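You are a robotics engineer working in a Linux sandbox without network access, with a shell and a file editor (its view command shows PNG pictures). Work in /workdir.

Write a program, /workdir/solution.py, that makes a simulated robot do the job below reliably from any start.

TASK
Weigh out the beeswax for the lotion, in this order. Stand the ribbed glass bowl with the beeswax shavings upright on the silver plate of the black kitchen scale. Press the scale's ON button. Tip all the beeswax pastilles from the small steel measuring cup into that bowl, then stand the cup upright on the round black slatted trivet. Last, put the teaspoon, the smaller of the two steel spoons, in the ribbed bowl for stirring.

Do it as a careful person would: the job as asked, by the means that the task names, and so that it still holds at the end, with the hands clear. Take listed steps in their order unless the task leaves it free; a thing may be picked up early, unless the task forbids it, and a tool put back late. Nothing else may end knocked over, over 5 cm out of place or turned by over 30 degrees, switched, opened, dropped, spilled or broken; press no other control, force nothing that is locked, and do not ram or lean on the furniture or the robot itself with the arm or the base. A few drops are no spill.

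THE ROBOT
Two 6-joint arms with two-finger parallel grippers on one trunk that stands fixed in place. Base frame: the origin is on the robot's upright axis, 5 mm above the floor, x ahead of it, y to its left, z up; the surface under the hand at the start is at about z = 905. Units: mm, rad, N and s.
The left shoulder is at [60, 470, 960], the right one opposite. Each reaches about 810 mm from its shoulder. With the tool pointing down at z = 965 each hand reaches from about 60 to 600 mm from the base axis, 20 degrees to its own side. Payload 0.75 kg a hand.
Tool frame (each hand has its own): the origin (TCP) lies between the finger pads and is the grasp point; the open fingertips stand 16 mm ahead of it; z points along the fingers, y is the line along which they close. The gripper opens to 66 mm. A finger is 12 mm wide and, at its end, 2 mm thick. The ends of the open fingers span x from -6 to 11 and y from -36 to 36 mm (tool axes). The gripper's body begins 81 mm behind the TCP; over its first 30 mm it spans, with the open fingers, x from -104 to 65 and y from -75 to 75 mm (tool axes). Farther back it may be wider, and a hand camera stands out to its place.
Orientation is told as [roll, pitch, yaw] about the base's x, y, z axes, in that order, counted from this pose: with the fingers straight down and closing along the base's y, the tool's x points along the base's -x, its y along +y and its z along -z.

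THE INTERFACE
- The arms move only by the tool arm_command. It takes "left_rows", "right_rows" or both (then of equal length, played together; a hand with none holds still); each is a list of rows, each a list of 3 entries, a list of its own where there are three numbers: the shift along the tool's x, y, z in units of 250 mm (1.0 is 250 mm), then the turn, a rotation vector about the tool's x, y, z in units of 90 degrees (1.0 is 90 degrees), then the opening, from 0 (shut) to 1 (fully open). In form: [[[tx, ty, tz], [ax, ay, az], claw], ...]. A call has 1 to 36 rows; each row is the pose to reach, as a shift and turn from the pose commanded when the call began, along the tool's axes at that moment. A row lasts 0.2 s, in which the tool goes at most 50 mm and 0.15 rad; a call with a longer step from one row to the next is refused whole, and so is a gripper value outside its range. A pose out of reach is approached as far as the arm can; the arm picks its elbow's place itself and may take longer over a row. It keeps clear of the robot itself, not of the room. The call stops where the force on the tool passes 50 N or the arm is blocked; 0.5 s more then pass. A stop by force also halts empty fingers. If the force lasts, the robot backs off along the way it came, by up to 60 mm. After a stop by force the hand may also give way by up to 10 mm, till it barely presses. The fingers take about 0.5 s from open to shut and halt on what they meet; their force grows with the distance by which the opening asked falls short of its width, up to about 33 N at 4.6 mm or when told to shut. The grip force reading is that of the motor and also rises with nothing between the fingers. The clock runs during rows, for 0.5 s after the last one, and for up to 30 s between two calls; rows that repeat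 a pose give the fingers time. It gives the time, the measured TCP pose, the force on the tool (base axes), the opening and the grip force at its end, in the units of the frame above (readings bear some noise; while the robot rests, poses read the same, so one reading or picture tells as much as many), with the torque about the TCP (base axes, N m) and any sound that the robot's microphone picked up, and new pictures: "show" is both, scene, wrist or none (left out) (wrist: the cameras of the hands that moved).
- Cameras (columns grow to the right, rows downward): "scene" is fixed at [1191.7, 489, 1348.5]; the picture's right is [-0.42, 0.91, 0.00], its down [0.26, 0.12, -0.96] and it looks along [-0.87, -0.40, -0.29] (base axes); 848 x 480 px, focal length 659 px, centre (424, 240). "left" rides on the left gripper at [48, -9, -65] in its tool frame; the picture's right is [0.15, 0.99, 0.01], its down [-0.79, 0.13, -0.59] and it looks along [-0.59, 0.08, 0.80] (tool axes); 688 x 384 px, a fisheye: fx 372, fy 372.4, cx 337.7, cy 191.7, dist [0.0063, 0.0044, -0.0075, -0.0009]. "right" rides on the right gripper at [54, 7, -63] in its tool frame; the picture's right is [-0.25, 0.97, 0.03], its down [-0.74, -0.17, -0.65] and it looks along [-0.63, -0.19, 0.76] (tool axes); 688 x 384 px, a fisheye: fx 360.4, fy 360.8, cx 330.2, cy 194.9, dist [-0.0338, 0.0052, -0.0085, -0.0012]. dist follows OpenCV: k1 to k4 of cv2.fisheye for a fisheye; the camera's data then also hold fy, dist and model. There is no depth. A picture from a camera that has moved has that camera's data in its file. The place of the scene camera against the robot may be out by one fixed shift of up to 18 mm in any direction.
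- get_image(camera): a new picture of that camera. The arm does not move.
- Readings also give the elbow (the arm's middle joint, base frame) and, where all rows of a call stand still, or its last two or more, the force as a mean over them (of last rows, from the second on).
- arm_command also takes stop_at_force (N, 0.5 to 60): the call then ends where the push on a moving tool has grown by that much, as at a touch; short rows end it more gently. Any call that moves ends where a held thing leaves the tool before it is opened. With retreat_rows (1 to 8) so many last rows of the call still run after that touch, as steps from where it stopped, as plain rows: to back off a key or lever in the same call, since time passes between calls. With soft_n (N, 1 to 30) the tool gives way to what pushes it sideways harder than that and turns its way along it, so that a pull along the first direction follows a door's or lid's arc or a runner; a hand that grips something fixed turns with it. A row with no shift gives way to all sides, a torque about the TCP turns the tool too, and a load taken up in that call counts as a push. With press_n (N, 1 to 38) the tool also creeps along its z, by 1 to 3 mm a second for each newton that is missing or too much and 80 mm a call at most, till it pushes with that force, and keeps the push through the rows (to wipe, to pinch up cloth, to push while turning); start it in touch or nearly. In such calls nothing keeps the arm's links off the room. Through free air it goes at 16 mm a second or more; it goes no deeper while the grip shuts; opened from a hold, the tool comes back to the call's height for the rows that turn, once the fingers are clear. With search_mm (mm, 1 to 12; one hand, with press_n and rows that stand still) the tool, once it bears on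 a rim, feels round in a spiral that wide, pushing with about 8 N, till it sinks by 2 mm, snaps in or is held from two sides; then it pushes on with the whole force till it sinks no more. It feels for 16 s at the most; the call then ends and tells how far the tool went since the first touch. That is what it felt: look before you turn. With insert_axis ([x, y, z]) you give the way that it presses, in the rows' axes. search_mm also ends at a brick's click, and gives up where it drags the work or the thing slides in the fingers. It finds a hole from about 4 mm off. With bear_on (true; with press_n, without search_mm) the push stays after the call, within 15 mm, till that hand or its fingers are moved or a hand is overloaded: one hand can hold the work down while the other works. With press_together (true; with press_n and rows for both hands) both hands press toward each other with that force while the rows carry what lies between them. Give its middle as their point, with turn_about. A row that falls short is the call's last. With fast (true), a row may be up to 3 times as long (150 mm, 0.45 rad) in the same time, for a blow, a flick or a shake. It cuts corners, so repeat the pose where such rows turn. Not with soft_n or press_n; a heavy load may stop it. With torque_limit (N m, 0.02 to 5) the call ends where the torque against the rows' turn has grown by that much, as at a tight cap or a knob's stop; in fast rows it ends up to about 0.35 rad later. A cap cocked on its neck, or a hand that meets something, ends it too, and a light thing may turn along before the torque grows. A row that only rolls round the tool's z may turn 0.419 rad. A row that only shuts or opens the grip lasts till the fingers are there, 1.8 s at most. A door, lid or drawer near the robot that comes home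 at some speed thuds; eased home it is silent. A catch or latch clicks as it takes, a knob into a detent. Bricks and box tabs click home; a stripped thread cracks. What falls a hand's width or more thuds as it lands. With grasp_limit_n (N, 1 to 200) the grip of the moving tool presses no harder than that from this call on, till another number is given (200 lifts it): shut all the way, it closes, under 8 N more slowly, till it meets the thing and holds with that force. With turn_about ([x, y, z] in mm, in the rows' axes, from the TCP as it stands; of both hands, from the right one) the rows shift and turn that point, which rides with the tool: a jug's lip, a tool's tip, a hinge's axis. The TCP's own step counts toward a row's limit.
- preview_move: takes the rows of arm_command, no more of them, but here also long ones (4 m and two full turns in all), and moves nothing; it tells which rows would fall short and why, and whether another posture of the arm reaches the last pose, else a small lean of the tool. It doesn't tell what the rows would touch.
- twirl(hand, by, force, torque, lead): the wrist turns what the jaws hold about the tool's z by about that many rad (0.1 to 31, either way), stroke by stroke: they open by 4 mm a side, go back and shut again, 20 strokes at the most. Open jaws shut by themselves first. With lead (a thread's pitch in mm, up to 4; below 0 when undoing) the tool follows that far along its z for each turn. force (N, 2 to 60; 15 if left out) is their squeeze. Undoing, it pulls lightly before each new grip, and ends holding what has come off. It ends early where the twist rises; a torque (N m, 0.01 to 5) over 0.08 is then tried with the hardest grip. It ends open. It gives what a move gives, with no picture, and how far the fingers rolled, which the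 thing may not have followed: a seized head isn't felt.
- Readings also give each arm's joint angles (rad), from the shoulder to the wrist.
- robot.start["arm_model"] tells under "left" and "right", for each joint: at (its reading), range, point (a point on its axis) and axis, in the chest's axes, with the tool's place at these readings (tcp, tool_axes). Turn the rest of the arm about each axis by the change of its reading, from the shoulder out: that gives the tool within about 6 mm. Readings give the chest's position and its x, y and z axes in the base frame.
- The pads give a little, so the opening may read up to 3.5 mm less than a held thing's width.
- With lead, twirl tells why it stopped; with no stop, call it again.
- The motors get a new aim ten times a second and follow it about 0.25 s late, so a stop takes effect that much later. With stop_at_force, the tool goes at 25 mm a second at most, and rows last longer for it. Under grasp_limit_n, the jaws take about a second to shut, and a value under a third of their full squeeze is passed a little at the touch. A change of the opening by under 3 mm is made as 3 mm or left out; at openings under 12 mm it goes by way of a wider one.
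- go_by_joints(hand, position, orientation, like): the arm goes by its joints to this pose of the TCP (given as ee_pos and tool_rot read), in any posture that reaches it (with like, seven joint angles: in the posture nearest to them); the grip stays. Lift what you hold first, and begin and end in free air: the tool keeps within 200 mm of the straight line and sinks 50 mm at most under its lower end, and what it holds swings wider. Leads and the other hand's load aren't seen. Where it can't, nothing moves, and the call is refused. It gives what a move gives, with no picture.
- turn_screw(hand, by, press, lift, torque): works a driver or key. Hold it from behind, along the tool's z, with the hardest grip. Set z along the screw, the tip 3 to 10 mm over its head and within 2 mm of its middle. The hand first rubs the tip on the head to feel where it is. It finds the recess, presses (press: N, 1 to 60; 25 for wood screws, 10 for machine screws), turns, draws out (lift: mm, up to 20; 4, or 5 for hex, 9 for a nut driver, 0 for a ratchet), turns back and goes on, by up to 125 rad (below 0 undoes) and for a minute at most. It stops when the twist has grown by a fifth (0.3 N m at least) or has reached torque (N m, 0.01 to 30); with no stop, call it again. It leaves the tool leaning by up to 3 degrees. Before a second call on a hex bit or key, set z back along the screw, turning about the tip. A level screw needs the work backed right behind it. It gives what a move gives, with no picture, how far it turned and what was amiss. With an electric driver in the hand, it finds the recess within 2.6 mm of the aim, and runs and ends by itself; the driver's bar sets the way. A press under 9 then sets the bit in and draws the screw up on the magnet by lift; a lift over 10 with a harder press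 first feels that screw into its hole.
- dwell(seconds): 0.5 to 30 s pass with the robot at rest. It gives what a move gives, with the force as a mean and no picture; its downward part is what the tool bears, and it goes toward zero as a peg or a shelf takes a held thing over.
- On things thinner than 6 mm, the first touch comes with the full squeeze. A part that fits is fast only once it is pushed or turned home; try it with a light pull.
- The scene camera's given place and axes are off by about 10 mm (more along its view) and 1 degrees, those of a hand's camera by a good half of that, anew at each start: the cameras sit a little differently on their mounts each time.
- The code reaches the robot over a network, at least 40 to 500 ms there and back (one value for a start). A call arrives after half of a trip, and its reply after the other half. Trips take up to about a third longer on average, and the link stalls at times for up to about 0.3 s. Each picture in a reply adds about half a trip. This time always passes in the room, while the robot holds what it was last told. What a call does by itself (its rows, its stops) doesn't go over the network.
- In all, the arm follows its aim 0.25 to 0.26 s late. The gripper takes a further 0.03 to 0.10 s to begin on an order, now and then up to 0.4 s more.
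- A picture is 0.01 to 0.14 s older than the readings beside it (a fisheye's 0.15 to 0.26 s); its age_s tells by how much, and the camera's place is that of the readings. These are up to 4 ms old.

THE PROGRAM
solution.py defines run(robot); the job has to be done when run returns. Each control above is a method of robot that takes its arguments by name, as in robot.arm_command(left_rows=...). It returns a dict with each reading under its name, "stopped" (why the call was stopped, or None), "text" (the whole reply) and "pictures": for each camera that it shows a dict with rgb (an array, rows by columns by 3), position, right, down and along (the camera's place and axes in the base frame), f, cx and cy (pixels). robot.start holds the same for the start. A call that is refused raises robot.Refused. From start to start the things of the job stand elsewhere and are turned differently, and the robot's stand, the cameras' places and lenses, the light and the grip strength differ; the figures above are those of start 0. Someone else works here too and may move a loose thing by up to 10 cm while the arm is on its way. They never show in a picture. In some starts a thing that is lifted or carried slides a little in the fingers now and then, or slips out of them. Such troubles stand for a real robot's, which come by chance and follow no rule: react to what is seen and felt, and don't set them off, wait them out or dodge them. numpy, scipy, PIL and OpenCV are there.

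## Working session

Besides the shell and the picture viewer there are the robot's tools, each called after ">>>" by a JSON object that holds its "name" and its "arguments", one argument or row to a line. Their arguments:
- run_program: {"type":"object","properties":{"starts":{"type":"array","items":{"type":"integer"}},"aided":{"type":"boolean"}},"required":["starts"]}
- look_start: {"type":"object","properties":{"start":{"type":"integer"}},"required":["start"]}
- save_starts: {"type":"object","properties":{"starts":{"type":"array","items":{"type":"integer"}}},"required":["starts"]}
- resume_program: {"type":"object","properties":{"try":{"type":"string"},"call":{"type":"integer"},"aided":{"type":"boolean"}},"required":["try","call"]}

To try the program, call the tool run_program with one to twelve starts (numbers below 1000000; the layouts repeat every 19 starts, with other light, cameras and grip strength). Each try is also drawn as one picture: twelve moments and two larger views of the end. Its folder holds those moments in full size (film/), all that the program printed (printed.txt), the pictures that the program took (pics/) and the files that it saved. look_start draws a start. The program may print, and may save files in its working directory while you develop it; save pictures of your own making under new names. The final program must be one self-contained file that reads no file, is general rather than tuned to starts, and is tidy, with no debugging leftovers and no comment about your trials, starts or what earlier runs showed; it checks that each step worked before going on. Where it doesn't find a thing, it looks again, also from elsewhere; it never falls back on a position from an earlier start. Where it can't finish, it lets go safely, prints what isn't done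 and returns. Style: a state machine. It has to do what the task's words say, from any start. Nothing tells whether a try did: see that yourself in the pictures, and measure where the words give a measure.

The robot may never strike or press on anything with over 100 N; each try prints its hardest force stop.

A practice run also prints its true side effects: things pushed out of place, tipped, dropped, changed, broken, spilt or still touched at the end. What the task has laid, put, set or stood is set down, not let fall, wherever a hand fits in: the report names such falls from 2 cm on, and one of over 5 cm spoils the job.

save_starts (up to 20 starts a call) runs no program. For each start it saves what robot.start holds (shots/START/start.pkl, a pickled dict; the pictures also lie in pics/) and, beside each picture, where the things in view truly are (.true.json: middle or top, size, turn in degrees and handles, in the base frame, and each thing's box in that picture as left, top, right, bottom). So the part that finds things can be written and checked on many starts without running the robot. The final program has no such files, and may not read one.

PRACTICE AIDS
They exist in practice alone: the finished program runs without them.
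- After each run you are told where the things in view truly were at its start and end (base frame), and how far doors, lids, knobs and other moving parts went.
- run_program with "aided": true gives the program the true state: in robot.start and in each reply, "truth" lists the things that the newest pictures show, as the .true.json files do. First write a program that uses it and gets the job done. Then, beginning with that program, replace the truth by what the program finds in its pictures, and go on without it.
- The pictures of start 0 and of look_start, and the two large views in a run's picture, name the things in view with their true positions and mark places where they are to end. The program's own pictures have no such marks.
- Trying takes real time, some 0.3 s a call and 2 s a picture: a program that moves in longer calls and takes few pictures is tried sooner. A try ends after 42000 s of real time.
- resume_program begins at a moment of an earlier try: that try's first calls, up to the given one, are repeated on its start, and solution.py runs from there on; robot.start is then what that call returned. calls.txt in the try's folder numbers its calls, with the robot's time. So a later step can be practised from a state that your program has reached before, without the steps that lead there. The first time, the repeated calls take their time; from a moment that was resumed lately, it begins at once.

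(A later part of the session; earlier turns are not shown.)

>>> {"name": "run_program", "arguments": {
  "starts": [2000,2001,2002,2003,2004,2005,2006]
}}

```text
start 2000: the program ran to its end; ended at 735 s after 301 calls; force stops 0; side effects: none; picture: runs/027_start2000/film.png
truly, at the start (base frame, mm): ribbed glass bowl middle [527.0, -332.0, 955.0], turned -89.0 degrees; scale plate top [479.0, -152.0, 930.0], turned -90.0 degrees; scale power button middle [405.0, -105.0, 930.0], slid to -0.0 (shut 0.0, open 2.0); measuring cup middle [699.0, -247.0, 936.0], turned -121.0 degrees; trivet top [411.0, 83.0, 928.0], turned 154.0 degrees; teaspoon middle [383.0, -311.0, 917.0], turned 14.0 degrees; tea tree bottle cap middle [447.0, -542.0, 971.0], turned -61.0 degrees; lavender bottle cap middle [465.0, -496.0, 971.0], turned -71.0 degrees; coconut oil bowl middle [421.0, -416.0, 945.0], turned -89.0 degrees; coconut oil lump middle [405.0, -436.0, 921.0]; coconut oil lump middle [410.0, -404.0, 923.0]; coconut oil lump middle [433.0, -442.0, 922.0]; tea tree oil bottle middle [447.0, -542.0, 942.0], turned -61.0 degrees; lavender oil bottle middle [465.0, -496.0, 942.0], turned -71.0 degrees; coconut oil lump middle [443.0, -426.0, 923.0]; pot holder middle [440.0, 366.0, 916.0], turned -87.0 degrees
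truly, at the end (base frame, mm): ribbed glass bowl middle [481.0, -154.0, 975.0], turned -86.0 degrees; scale power button middle [405.0, -105.0, 930.0], slid to -0.0 (shut 0.0, open 2.0); measuring cup middle [403.0, 37.0, 954.0], turned -93.0 degrees; trivet top [411.0, 83.0, 928.0], turned 154.0 degrees; teaspoon middle [490.0, -127.0, 989.0], turned -108.0 degrees; tea tree bottle cap middle [447.0, -542.0, 971.0], turned -61.0 degrees; lavender bottle cap middle [465.0, -496.0, 971.0], turned -71.0 degrees; coconut oil bowl middle [421.0, -416.0, 945.0], turned -89.0 degrees; coconut oil lump middle [405.0, -436.0, 921.0]; coconut oil lump middle [410.0, -404.0, 923.0]; coconut oil lump middle [433.0, -442.0, 922.0]; tea tree oil bottle middle [447.0, -542.0, 942.0], turned -61.0 degrees; lavender oil bottle middle [465.0, -496.0, 942.0], turned -71.0 degrees; coconut oil lump middle [443.0, -426.0, 923.0]; pot holder middle [440.0, 366.0, 916.0], turned -87.0 degrees; shea butter bowl middle [560.0, -480.0, 945.0], turned -79.0 degrees
truly, parts that move: scale power button slides from 0 (shut) to 2 (open) mm: -0 at the start, -0 to 1.5 on the way, -0 at the end; hot plate dial turns from 0 (shut) to 165 (open) degrees: 0 at the start, 0 to 0 on the way, 0 at the end; scale tare button slides from 0 (shut) to 2 (open) mm: -0 at the start, -0 to -0 on the way, -0 at the end; top island chest drawer slides from 0 (shut) to 475 (open) mm: 0 at the start, 0 to 0 on the way, 0 at the end
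The job is done.

start 2001: the program ran to its end; ended at 665 s after 288 calls; force stops 0; side effects: none; picture: runs/027_start2001/film.png
truly, at the start (base frame, mm): ribbed glass bowl middle [478.0, -56.0, 949.0], turned -86.0 degrees; scale plate top [392.0, 349.0, 924.0], turned -100.0 degrees; scale power button middle [328.0, 409.0, 923.0], slid to -0.0 (shut 0.0, open 2.0); measuring cup middle [641.0, 78.0, 930.0], turned 143.0 degrees; trivet top [376.0, 143.0, 922.0], turned 39.0 degrees; teaspoon middle [333.0, -32.0, 911.0], turned 9.0 degrees; spoon middle [395.0, -542.0, 913.0], turned 41.0 degrees; kitchen scale middle [370.0, 353.0, 914.0], turned -100.0 degrees; scale tare button middle [311.0, 316.0, 923.0], slid to -0.0 (shut 0.0, open 2.0); pot holder middle [350.0, 614.0, 910.0], turned -85.0 degrees; tea tree bottle cap middle [441.0, -294.0, 965.0], turned -117.0 degrees; lavender bottle cap middle [388.0, -260.0, 965.0], turned -49.0 degrees; hot plate dial middle [541.0, 438.0, 971.0], turned to 0.0 degrees (shut 0.0, open 165.0); timer dial middle [506.0, -578.0, 952.0], turned to 0.0 degrees (shut 0.0, open 355.0); tea tree oil bottle middle [441.0, -294.0, 936.0], turned -117.0 degrees; lavender oil bottle middle [388.0, -260.0, 936.0], turned -49.0 degrees
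truly, at the end (base frame, mm): ribbed glass bowl middle [393.0, 345.0, 968.0], turned -76.0 degrees; scale plate top [392.0, 349.0, 924.0], turned -100.0 degrees; scale power button middle [328.0, 409.0, 923.0], slid to -0.0 (shut 0.0, open 2.0); measuring cup middle [387.0, 180.0, 948.0], turned 73.0 degrees; trivet top [376.0, 143.0, 922.0], turned 39.0 degrees; teaspoon middle [416.0, 333.0, 979.0], turned 149.0 degrees; spoon middle [395.0, -542.0, 913.0], turned 41.0 degrees; kitchen scale middle [371.0, 353.0, 914.0], turned -100.0 degrees; tea tree bottle cap middle [441.0, -294.0, 965.0], turned -117.0 degrees; lavender bottle cap middle [388.0, -260.0, 965.0], turned -49.0 degrees; pot holder middle [350.0, 614.0, 910.0], turned -85.0 degrees; hot plate dial middle [541.0, 438.0, 971.0], turned to 0.0 degrees (shut 0.0, open 165.0); timer dial middle [506.0, -578.0, 952.0], turned to 0.0 degrees (shut 0.0, open 355.0); tea tree oil bottle middle [441.0, -294.0, 936.0], turned -117.0 degrees; lavender oil bottle middle [388.0, -260.0, 936.0], turned -49.0 degrees; kitchen timer middle [506.0, -578.0, 921.0], turned -101.0 degrees
truly, parts that move: scale power button slides from 0 (shut) to 2 (open) mm: -0 at the start, -0 to 1.5 on the way, -0 at the end; scale tare button slides from 0 (shut) to 2 (open) mm: -0 at the start, -0 to -0 on the way, -0 at the end; hot plate dial turns from 0 (shut) to 165 (open) degrees: 0 at the start, 0 to 0 on the way, 0 at the end; timer dial turns from 0 (shut) to 355 (open) degrees: 0 at the start, 0 to 0 on the way, 0 at the end
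The job is done.

start 2002: the program ran to its end; ended at 494 s after 266 calls; force stops 0; side effects: none; picture: runs/027_start2002/film.png
truly, at the start (base frame, mm): ribbed glass bowl middle [484.0, -104.0, 958.0], turned -88.0 degrees; scale plate top [418.0, 79.0, 933.0], turned -102.0 degrees; scale power button middle [356.0, 140.0, 933.0], slid to -0.0 (shut 0.0, open 2.0); measuring cup middle [661.0, 98.0, 939.0], turned -56.0 degrees; trivet top [391.0, 320.0, 931.0], turned -9.0 degrees; teaspoon middle [343.0, -65.0, 921.0], turned 12.0 degrees; tea tree bottle cap middle [398.0, -337.0, 974.0], turned -96.0 degrees; pot holder middle [378.0, 554.0, 919.0], turned -86.0 degrees; tea tree oil bottle middle [398.0, -337.0, 945.0], turned -96.0 degrees; spoon middle [384.0, -601.0, 922.0], turned 38.0 degrees; lavender bottle cap middle [423.0, -286.0, 974.0], turned -68.0 degrees; trivet middle [391.0, 320.0, 922.0], turned -9.0 degrees; lavender oil bottle middle [423.0, -286.0, 945.0], turned -68.0 degrees; timer dial middle [492.0, -627.0, 961.0], turned to 0.0 degrees (shut 0.0, open 355.0); hot plate dial middle [566.0, 387.0, 981.0], turned to 0.0 degrees (shut 0.0, open 165.0); kitchen timer middle [492.0, -627.0, 931.0], turned -103.0 degrees
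truly, at the end (base frame, mm): ribbed glass bowl middle [418.0, 80.0, 978.0], turned -28.0 degrees; scale plate top [418.0, 79.0, 933.0], turned -102.0 degrees; scale power button middle [356.0, 140.0, 933.0], slid to -0.0 (shut 0.0, open 2.0); measuring cup middle [419.0, 290.0, 957.0], turned -33.0 degrees; trivet top [394.0, 319.0, 931.0], turned -9.0 degrees; teaspoon middle [414.0, 62.0, 986.0], turned 81.0 degrees; tea tree bottle cap middle [398.0, -337.0, 974.0], turned -96.0 degrees; pot holder middle [378.0, 554.0, 919.0], turned -86.0 degrees; tea tree oil bottle middle [398.0, -337.0, 945.0], turned -96.0 degrees; lavender bottle cap middle [423.0, -286.0, 974.0], turned -68.0 degrees; spoon middle [384.0, -601.0, 922.0], turned 38.0 degrees; trivet middle [394.0, 319.0, 922.0], turned -9.0 degrees; lavender oil bottle middle [423.0, -286.0, 945.0], turned -68.0 degrees; timer dial middle [492.0, -627.0, 961.0], turned to 0.0 degrees (shut 0.0, open 355.0); hot plate dial middle [566.0, 387.0, 981.0], turned to 0.0 degrees (shut 0.0, open 165.0); kitchen timer middle [492.0, -627.0, 931.0], turned -103.0 degrees
truly, parts that move: scale power button slides from 0 (shut) to 2 (open) mm: -0 at the start, -0 to 1.2 on the way, -0 at the end; timer dial turns from 0 (shut) to 355 (open) degrees: 0 at the start, 0 to 0 on the way, 0 at the end; hot plate dial turns from 0 (shut) to 165 (open) degrees: 0 at the start, 0 to 0 on the way, 0 at the end; scale tare button slides from 0 (shut) to 2 (open) mm: -0 at the start, -0 to -0 on the way, -0 at the end; top island chest drawer slides from 0 (shut) to 475 (open) mm: 0 at the start, 0 to 0 on the way, 0 at the end
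The job is done.

start 2003: the program ran to its end; ended at 620 s after 312 calls; force stops 0; side effects: none; picture: runs/027_start2003/film.png
truly, at the start (base frame, mm): ribbed glass bowl middle [558.0, -273.0, 947.0], turned -86.0 degrees; scale plate top [473.0, -93.0, 922.0], turned -89.0 degrees; scale power button middle [398.0, -47.0, 922.0], slid to -0.0 (shut 0.0, open 2.0); measuring cup middle [684.0, -114.0, 928.0], turned 6.0 degrees; teaspoon middle [405.0, -265.0, 909.0], turned 3.0 degrees; tea tree bottle cap middle [464.0, -469.0, 963.0], turned -63.0 degrees; tea tree oil bottle middle [464.0, -469.0, 934.0], turned -63.0 degrees; lavender bottle cap middle [508.0, -441.0, 963.0], turned -67.0 degrees; pot holder middle [427.0, 395.0, 908.0], turned -95.0 degrees; coconut oil bowl middle [458.0, -364.0, 937.0], turned -86.0 degrees; coconut oil lump middle [471.0, -389.0, 914.0]; lavender oil bottle middle [508.0, -441.0, 934.0], turned -67.0 degrees; coconut oil lump middle [481.0, -372.0, 915.0]; shea butter bowl middle [601.0, -418.0, 937.0], turned -76.0 degrees; spoon middle [478.0, -760.0, 911.0], turned 114.0 degrees; shea butter lump middle [617.0, -435.0, 914.0]
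truly, at the end (base frame, mm): ribbed glass bowl middle [475.0, -92.0, 967.0], turned -83.0 degrees; scale plate top [474.0, -94.0, 922.0], turned -89.0 degrees; scale power button middle [399.0, -48.0, 922.0], slid to -0.0 (shut 0.0, open 2.0); measuring cup middle [442.0, 157.0, 946.0], turned 29.0 degrees; trivet top [412.0, 138.0, 920.0], turned -18.0 degrees; teaspoon middle [488.0, -81.0, 978.0], turned -136.0 degrees; tea tree bottle cap middle [464.0, -469.0, 963.0], turned -63.0 degrees; lavender bottle cap middle [508.0, -441.0, 963.0], turned -67.0 degrees; tea tree oil bottle middle [464.0, -469.0, 934.0], turned -63.0 degrees; coconut oil bowl middle [458.0, -364.0, 937.0], turned -86.0 degrees; pot holder middle [427.0, 395.0, 908.0], turned -95.0 degrees; coconut oil lump middle [444.0, -385.0, 913.0]; coconut oil lump middle [446.0, -353.0, 915.0]; coconut oil lump middle [471.0, -389.0, 914.0]; lavender oil bottle middle [508.0, -441.0, 934.0], turned -67.0 degrees; coconut oil lump middle [481.0, -372.0, 915.0]
truly, parts that move: scale power button slides from 0 (shut) to 2 (open) mm: -0 at the start, -0 to 1.5 on the way, -0 at the end; hot plate dial turns from 0 (shut) to 165 (open) degrees: 0 at the start, 0 to 0 on the way, 0 at the end; timer dial turns from 0 (shut) to 355 (open) degrees: 0 at the start, 0 to 0 on the way, 0 at the end; scale tare button slides from 0 (shut) to 2 (open) mm: -0 at the start, -0 to -0 on the way, -0 at the end; top island chest drawer slides from 0 (shut) to 475 (open) mm: 0 at the start, 0 to 0 on the way, 0 at the end
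The job is done.

start 2004: the program ran to its end; ended at 611 s after 297 calls; force stops 0; side effects: none; picture: runs/027_start2004/film.png
truly, at the start (base frame, mm): ribbed glass bowl middle [535.0, -215.0, 961.0], turned -89.0 degrees; scale plate top [468.0, -21.0, 936.0], turned -86.0 degrees; scale power button middle [391.0, 20.0, 936.0], slid to -0.0 (shut 0.0, open 2.0); measuring cup middle [651.0, 33.0, 942.0], turned -124.0 degrees; trivet top [433.0, 177.0, 934.0], turned -86.0 degrees; teaspoon middle [391.0, -189.0, 923.0], turned 15.0 degrees; lavender bottle cap middle [435.0, -396.0, 977.0], turned -82.0 degrees; tea tree bottle cap middle [494.0, -455.0, 977.0], turned -61.0 degrees; lavender oil bottle middle [435.0, -396.0, 948.0], turned -82.0 degrees; pot holder middle [423.0, 468.0, 922.0], turned -66.0 degrees; tea tree oil bottle middle [494.0, -455.0, 948.0], turned -61.0 degrees; coconut oil bowl middle [429.0, -299.0, 951.0], turned -89.0 degrees; coconut oil lump middle [418.0, -286.0, 929.0]; spoon middle [407.0, -693.0, 925.0], turned 53.0 degrees; shea butter bowl middle [568.0, -362.0, 951.0], turned -79.0 degrees; shea butter lump middle [583.0, -380.0, 928.0]
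truly, at the end (base frame, mm): ribbed glass bowl middle [473.0, -18.0, 981.0], turned -60.0 degrees; scale plate top [468.0, -21.0, 936.0], turned -86.0 degrees; scale power button middle [391.0, 20.0, 936.0], slid to -0.0 (shut 0.0, open 2.0); measuring cup middle [458.0, 141.0, 960.0], turned -56.0 degrees; trivet top [433.0, 176.0, 934.0], turned -86.0 degrees; teaspoon middle [491.0, -8.0, 989.0], turned -148.0 degrees; lavender bottle cap middle [435.0, -396.0, 977.0], turned -82.0 degrees; tea tree bottle cap middle [494.0, -455.0, 977.0], turned -61.0 degrees; lavender oil bottle middle [435.0, -396.0, 948.0], turned -82.0 degrees; pot holder middle [423.0, 468.0, 922.0], turned -66.0 degrees; tea tree oil bottle middle [494.0, -455.0, 948.0], turned -61.0 degrees; coconut oil bowl middle [429.0, -299.0, 951.0], turned -89.0 degrees; coconut oil lump middle [414.0, -318.0, 927.0]; coconut oil lump middle [441.0, -324.0, 928.0]; coconut oil lump middle [418.0, -286.0, 929.0]; coconut oil lump middle [452.0, -308.0, 929.0]
truly, parts that move: scale power button slides from 0 (shut) to 2 (open) mm: -0 at the start, -0 to 1.5 on the way, -0 at the end; hot plate dial turns from 0 (shut) to 165 (open) degrees: 0 at the start, 0 to 0 on the way, 0 at the end; scale tare button slides from 0 (shut) to 2 (open) mm: -0 at the start, -0 to -0 on the way, -0 at the end; timer dial turns from 0 (shut) to 355 (open) degrees: 0 at the start, 0 to 0 on the way, 0 at the end; top island chest drawer slides from 0 (shut) to 475 (open) mm: 0 at the start, 0 to 0 on the way, 0 at the end
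The job is done.

start 2005: the program ran to its end; ended at 532 s after 263 calls; force stops 0; side effects: none; picture: runs/027_start2005/film.png
truly, at the start (base frame, mm): ribbed glass bowl middle [620.0, 224.0, 956.0], turned 80.0 degrees; scale plate top [429.0, 374.0, 931.0], turned -92.0 degrees; scale power button middle [356.0, 423.0, 930.0], slid to -0.0 (shut 0.0, open 2.0); measuring cup middle [626.0, 509.0, 937.0], turned -168.0 degrees; trivet top [367.0, 616.0, 929.0], turned 61.0 degrees; teaspoon middle [321.0, 194.0, 917.0], turned -157.0 degrees; scale tare button middle [353.0, 329.0, 930.0], slid to -0.0 (shut 0.0, open 2.0); kitchen scale middle [407.0, 374.0, 921.0], turned -92.0 degrees; trivet middle [367.0, 616.0, 920.0], turned 61.0 degrees; tea towel middle [447.0, -564.0, 914.0], its own corners [[341.0, -736.0, 912.0], [346.0, -734.0, 914.0], [345.0, -727.0, 915.0], [344.0, -723.0, 917.0]], 26% lying open; timer dial middle [504.0, -338.0, 959.0], turned to 0.0 degrees (shut 0.0, open 355.0); spoon middle [396.0, -293.0, 920.0], turned 68.0 degrees; kitchen timer middle [504.0, -338.0, 928.0], turned -102.0 degrees; hot plate dial middle [567.0, 677.0, 979.0], turned to 0.0 degrees (shut 0.0, open 165.0); silicone spatula middle [604.0, -573.0, 917.0], turned 93.0 degrees; lotion jar lid middle [639.0, -326.0, 958.0], turned -47.0 degrees
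truly, at the end (base frame, mm): ribbed glass bowl middle [429.0, 371.0, 975.0], turned 78.0 degrees; scale power button middle [357.0, 422.0, 930.0], slid to -0.0 (shut 0.0, open 2.0); measuring cup middle [334.0, 593.0, 955.0], turned -146.0 degrees; trivet top [369.0, 617.0, 929.0], turned 62.0 degrees; teaspoon middle [446.0, 367.0, 987.0], turned 170.0 degrees; scale tare button middle [354.0, 328.0, 930.0], slid to -0.0 (shut 0.0, open 2.0); kitchen scale middle [408.0, 373.0, 921.0], turned -92.0 degrees; trivet middle [369.0, 617.0, 920.0], turned 62.0 degrees; tea towel middle [447.0, -564.0, 914.0], its own corners [[341.0, -736.0, 912.0], [346.0, -734.0, 914.0], [345.0, -727.0, 915.0], [344.0, -723.0, 917.0]], 26% lying open; timer dial middle [504.0, -338.0, 959.0], turned to 0.0 degrees (shut 0.0, open 355.0); kitchen timer middle [504.0, -338.0, 928.0], turned -102.0 degrees; spoon middle [396.0, -293.0, 920.0], turned 68.0 degrees; hot plate dial middle [567.0, 677.0, 979.0], turned to 0.0 degrees (shut 0.0, open 165.0); silicone spatula middle [604.0, -573.0, 917.0], turned 93.0 degrees; lotion jar lid middle [639.0, -326.0, 958.0], turned -47.0 degrees; left beater middle [720.0, -414.0, 1060.0], turned to 0.0 degrees (shut 0.0, open 360.0)
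truly, parts that move: scale power button slides from 0 (shut) to 2 (open) mm: -0 at the start, -0 to 0.8 on the way, -0 at the end; scale tare button slides from 0 (shut) to 2 (open) mm: -0 at the start, -0 to -0 on the way, -0 at the end; timer dial turns from 0 (shut) to 355 (open) degrees: 0 at the start, 0 to 0 on the way, 0 at the end; hot plate dial turns from 0 (shut) to 165 (open) degrees: 0 at the start, 0 to 0 on the way, 0 at the end; left beater turns from 0 (shut) to 360 (open) degrees: 0 at the start, 0 to 0 on the way, 0 at the end; right beater turns from 0 (shut) to 360 (open) degrees: -0 at the start, -0 to -0 on the way, -0 at the end; top island chest drawer slides from 0 (shut) to 475 (open) mm: 0 at the start, 0 to 0 on the way, 0 at the end
The job is done.

start 2006: the program ran to its end; ended at 578 s after 263 calls; force stops 0; side effects: none; picture: runs/027_start2006/film.png
truly, at the start (base frame, mm): ribbed glass bowl middle [497.0, -34.0, 952.0], turned -84.0 degrees; scale plate top [422.0, 121.0, 926.0], turned -74.0 degrees; scale power button middle [338.0, 146.0, 926.0], slid to -0.0 (shut 0.0, open 2.0); measuring cup middle [619.0, 203.0, 933.0], turned 59.0 degrees; trivet top [332.0, 353.0, 925.0], turned -109.0 degrees; teaspoon middle [352.0, -27.0, 914.0], turned 19.0 degrees; pot holder middle [335.0, 563.0, 913.0], turned -91.0 degrees; trivet middle [332.0, 353.0, 916.0], turned -109.0 degrees; spoon middle [408.0, -524.0, 915.0], turned 84.0 degrees; tea tree bottle cap middle [417.0, -259.0, 967.0], turned -94.0 degrees; hot plate dial middle [548.0, 462.0, 974.0], turned to 0.0 degrees (shut 0.0, open 165.0); timer dial middle [538.0, -555.0, 954.0], turned to 0.0 degrees (shut 0.0, open 355.0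); tea tree oil bottle middle [417.0, -259.0, 938.0], turned -94.0 degrees; kitchen timer middle [538.0, -555.0, 924.0], turned -99.0 degrees; lavender bottle cap middle [457.0, -216.0, 967.0], turned -46.0 degrees; lavender oil bottle middle [457.0, -216.0, 938.0], turned -46.0 degrees
truly, at the end (base frame, mm): ribbed glass bowl middle [424.0, 114.0, 971.0], turned -75.0 degrees; scale power button middle [338.0, 146.0, 926.0], slid to -0.0 (shut 0.0, open 2.0); measuring cup middle [305.0, 384.0, 951.0], turned 130.0 degrees; trivet top [332.0, 353.0, 925.0], turned -109.0 degrees; teaspoon middle [431.0, 97.0, 981.0], turned 130.0 degrees; pot holder middle [335.0, 563.0, 913.0], turned -91.0 degrees; trivet middle [332.0, 353.0, 916.0], turned -109.0 degrees; spoon middle [408.0, -524.0, 915.0], turned 84.0 degrees; tea tree bottle cap middle [417.0, -259.0, 967.0], turned -94.0 degrees; hot plate dial middle [548.0, 462.0, 974.0], turned to 0.0 degrees (shut 0.0, open 165.0); timer dial middle [538.0, -555.0, 954.0], turned to 0.0 degrees (shut 0.0, open 355.0); tea tree oil bottle middle [417.0, -259.0, 938.0], turned -94.0 degrees; kitchen timer middle [538.0, -555.0, 924.0], turned -99.0 degrees; lavender bottle cap middle [457.0, -216.0, 967.0], turned -46.0 degrees; lavender oil bottle middle [457.0, -216.0, 938.0], turned -46.0 degrees; lotion jar lid middle [621.0, -457.0, 954.0], turned -126.0 degrees
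truly, parts that move: scale power button slides from 0 (shut) to 2 (open) mm: -0 at the start, -0 to 1.2 on the way, -0 at the end; hot plate dial turns from 0 (shut) to 165 (open) degrees: 0 at the start, 0 to 0 on the way, 0 at the end; timer dial turns from 0 (shut) to 355 (open) degrees: 0 at the start, 0 to 0 on the way, 0 at the end; scale tare button slides from 0 (shut) to 2 (open) mm: -0 at the start, -0 to -0 on the way, -0 at the end
The job is done.
```

```bash
cd /workdir && ls runs/027_start2000 runs/027_start2000/film; ls runs/027_start2000/pics | tail -12; cat runs/027_start2000/printed.txt
```

```text
runs/027_start2000:
calls.txt
film
film.png
pics
printed.txt
solution.py

runs/027_start2000/film:
00_0s.png
01_24s.png
02_48s.png
03_81s.png
04_159s.png
05_218s.png
06_259s.png
07_325s.png
08_416s.png
09_525s.png
10_617s.png
11_735s.png
305_right.json
305_right.png
306_scene.json
306_scene.png
328_right.json
328_right.png
331_right.json
331_right.png
334_right.json
334_right.png
337_right.json
337_right.png
The job is done.
```

View /workdir/runs/027_start2000/film.png

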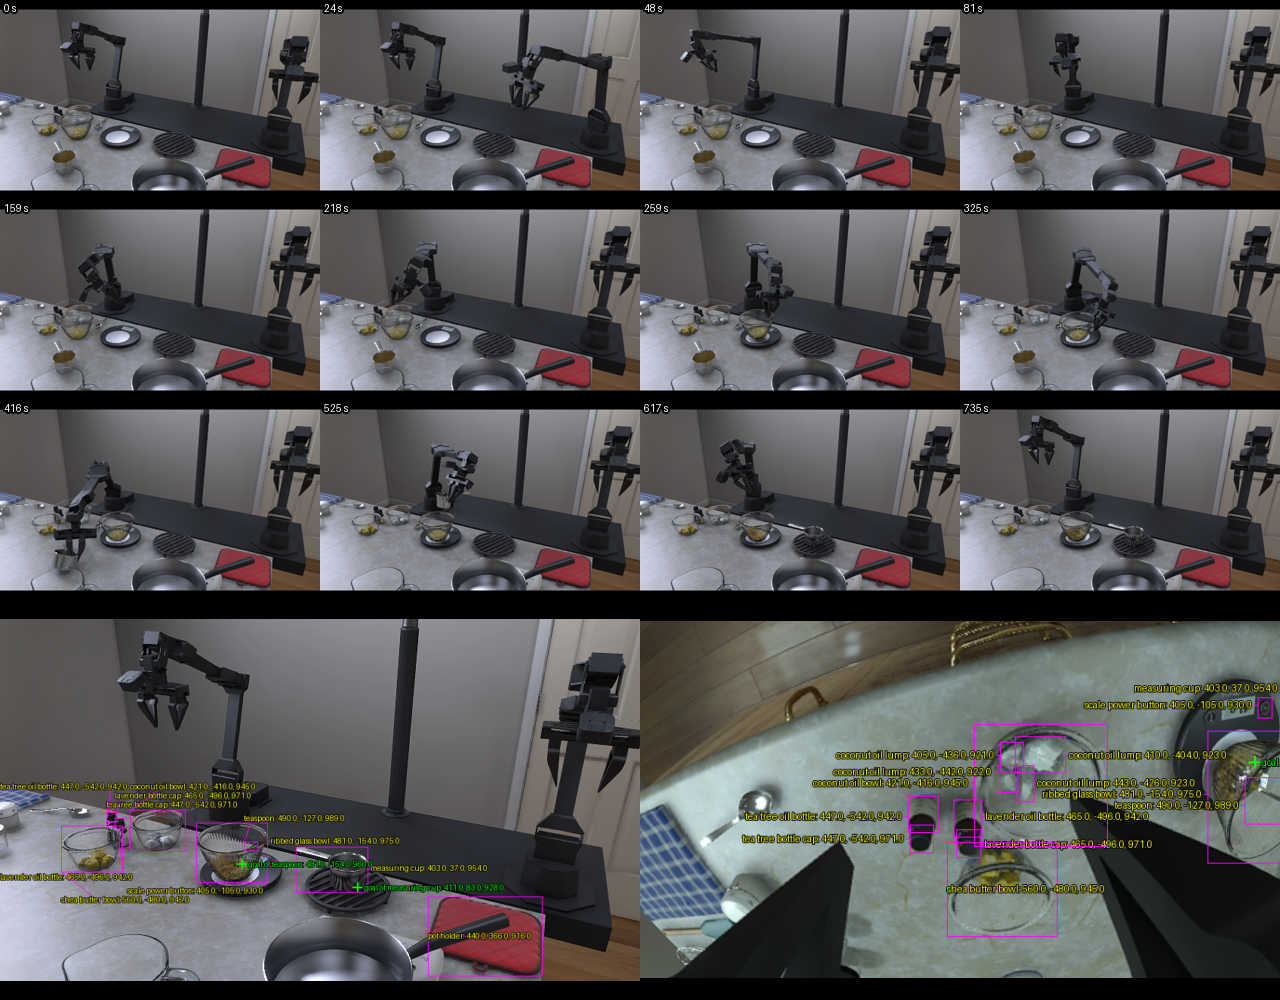

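```bash
cd /workdir && cat > dev/ends.py <<'E'
import sys,glob,cv2,numpy as np
tiles=[]
for d in sorted(glob.glob('/workdir/runs/%s*'%sys.argv[1])):
    p=[f for f in sorted(glob.glob(d+'/pics/*.png')) if 'scene' not in f][-2:]
    for f in p:
        im=cv2.imread(f)[40:330,170:510].copy()
        cv2.putText(im,d.split('start')[-1],(4,16),0,0.55,(0,0,255),2); tiles.append(im)
while len(tiles)%4: tiles.append(0*tiles[0])
cv2.imwrite('/workdir/view/m.png',np.vstack([np.hstack(tiles[i:i+4]) for i in range(0,len(tiles),4)]))
E
python dev/ends.py 027
```

```text
(no output)
```

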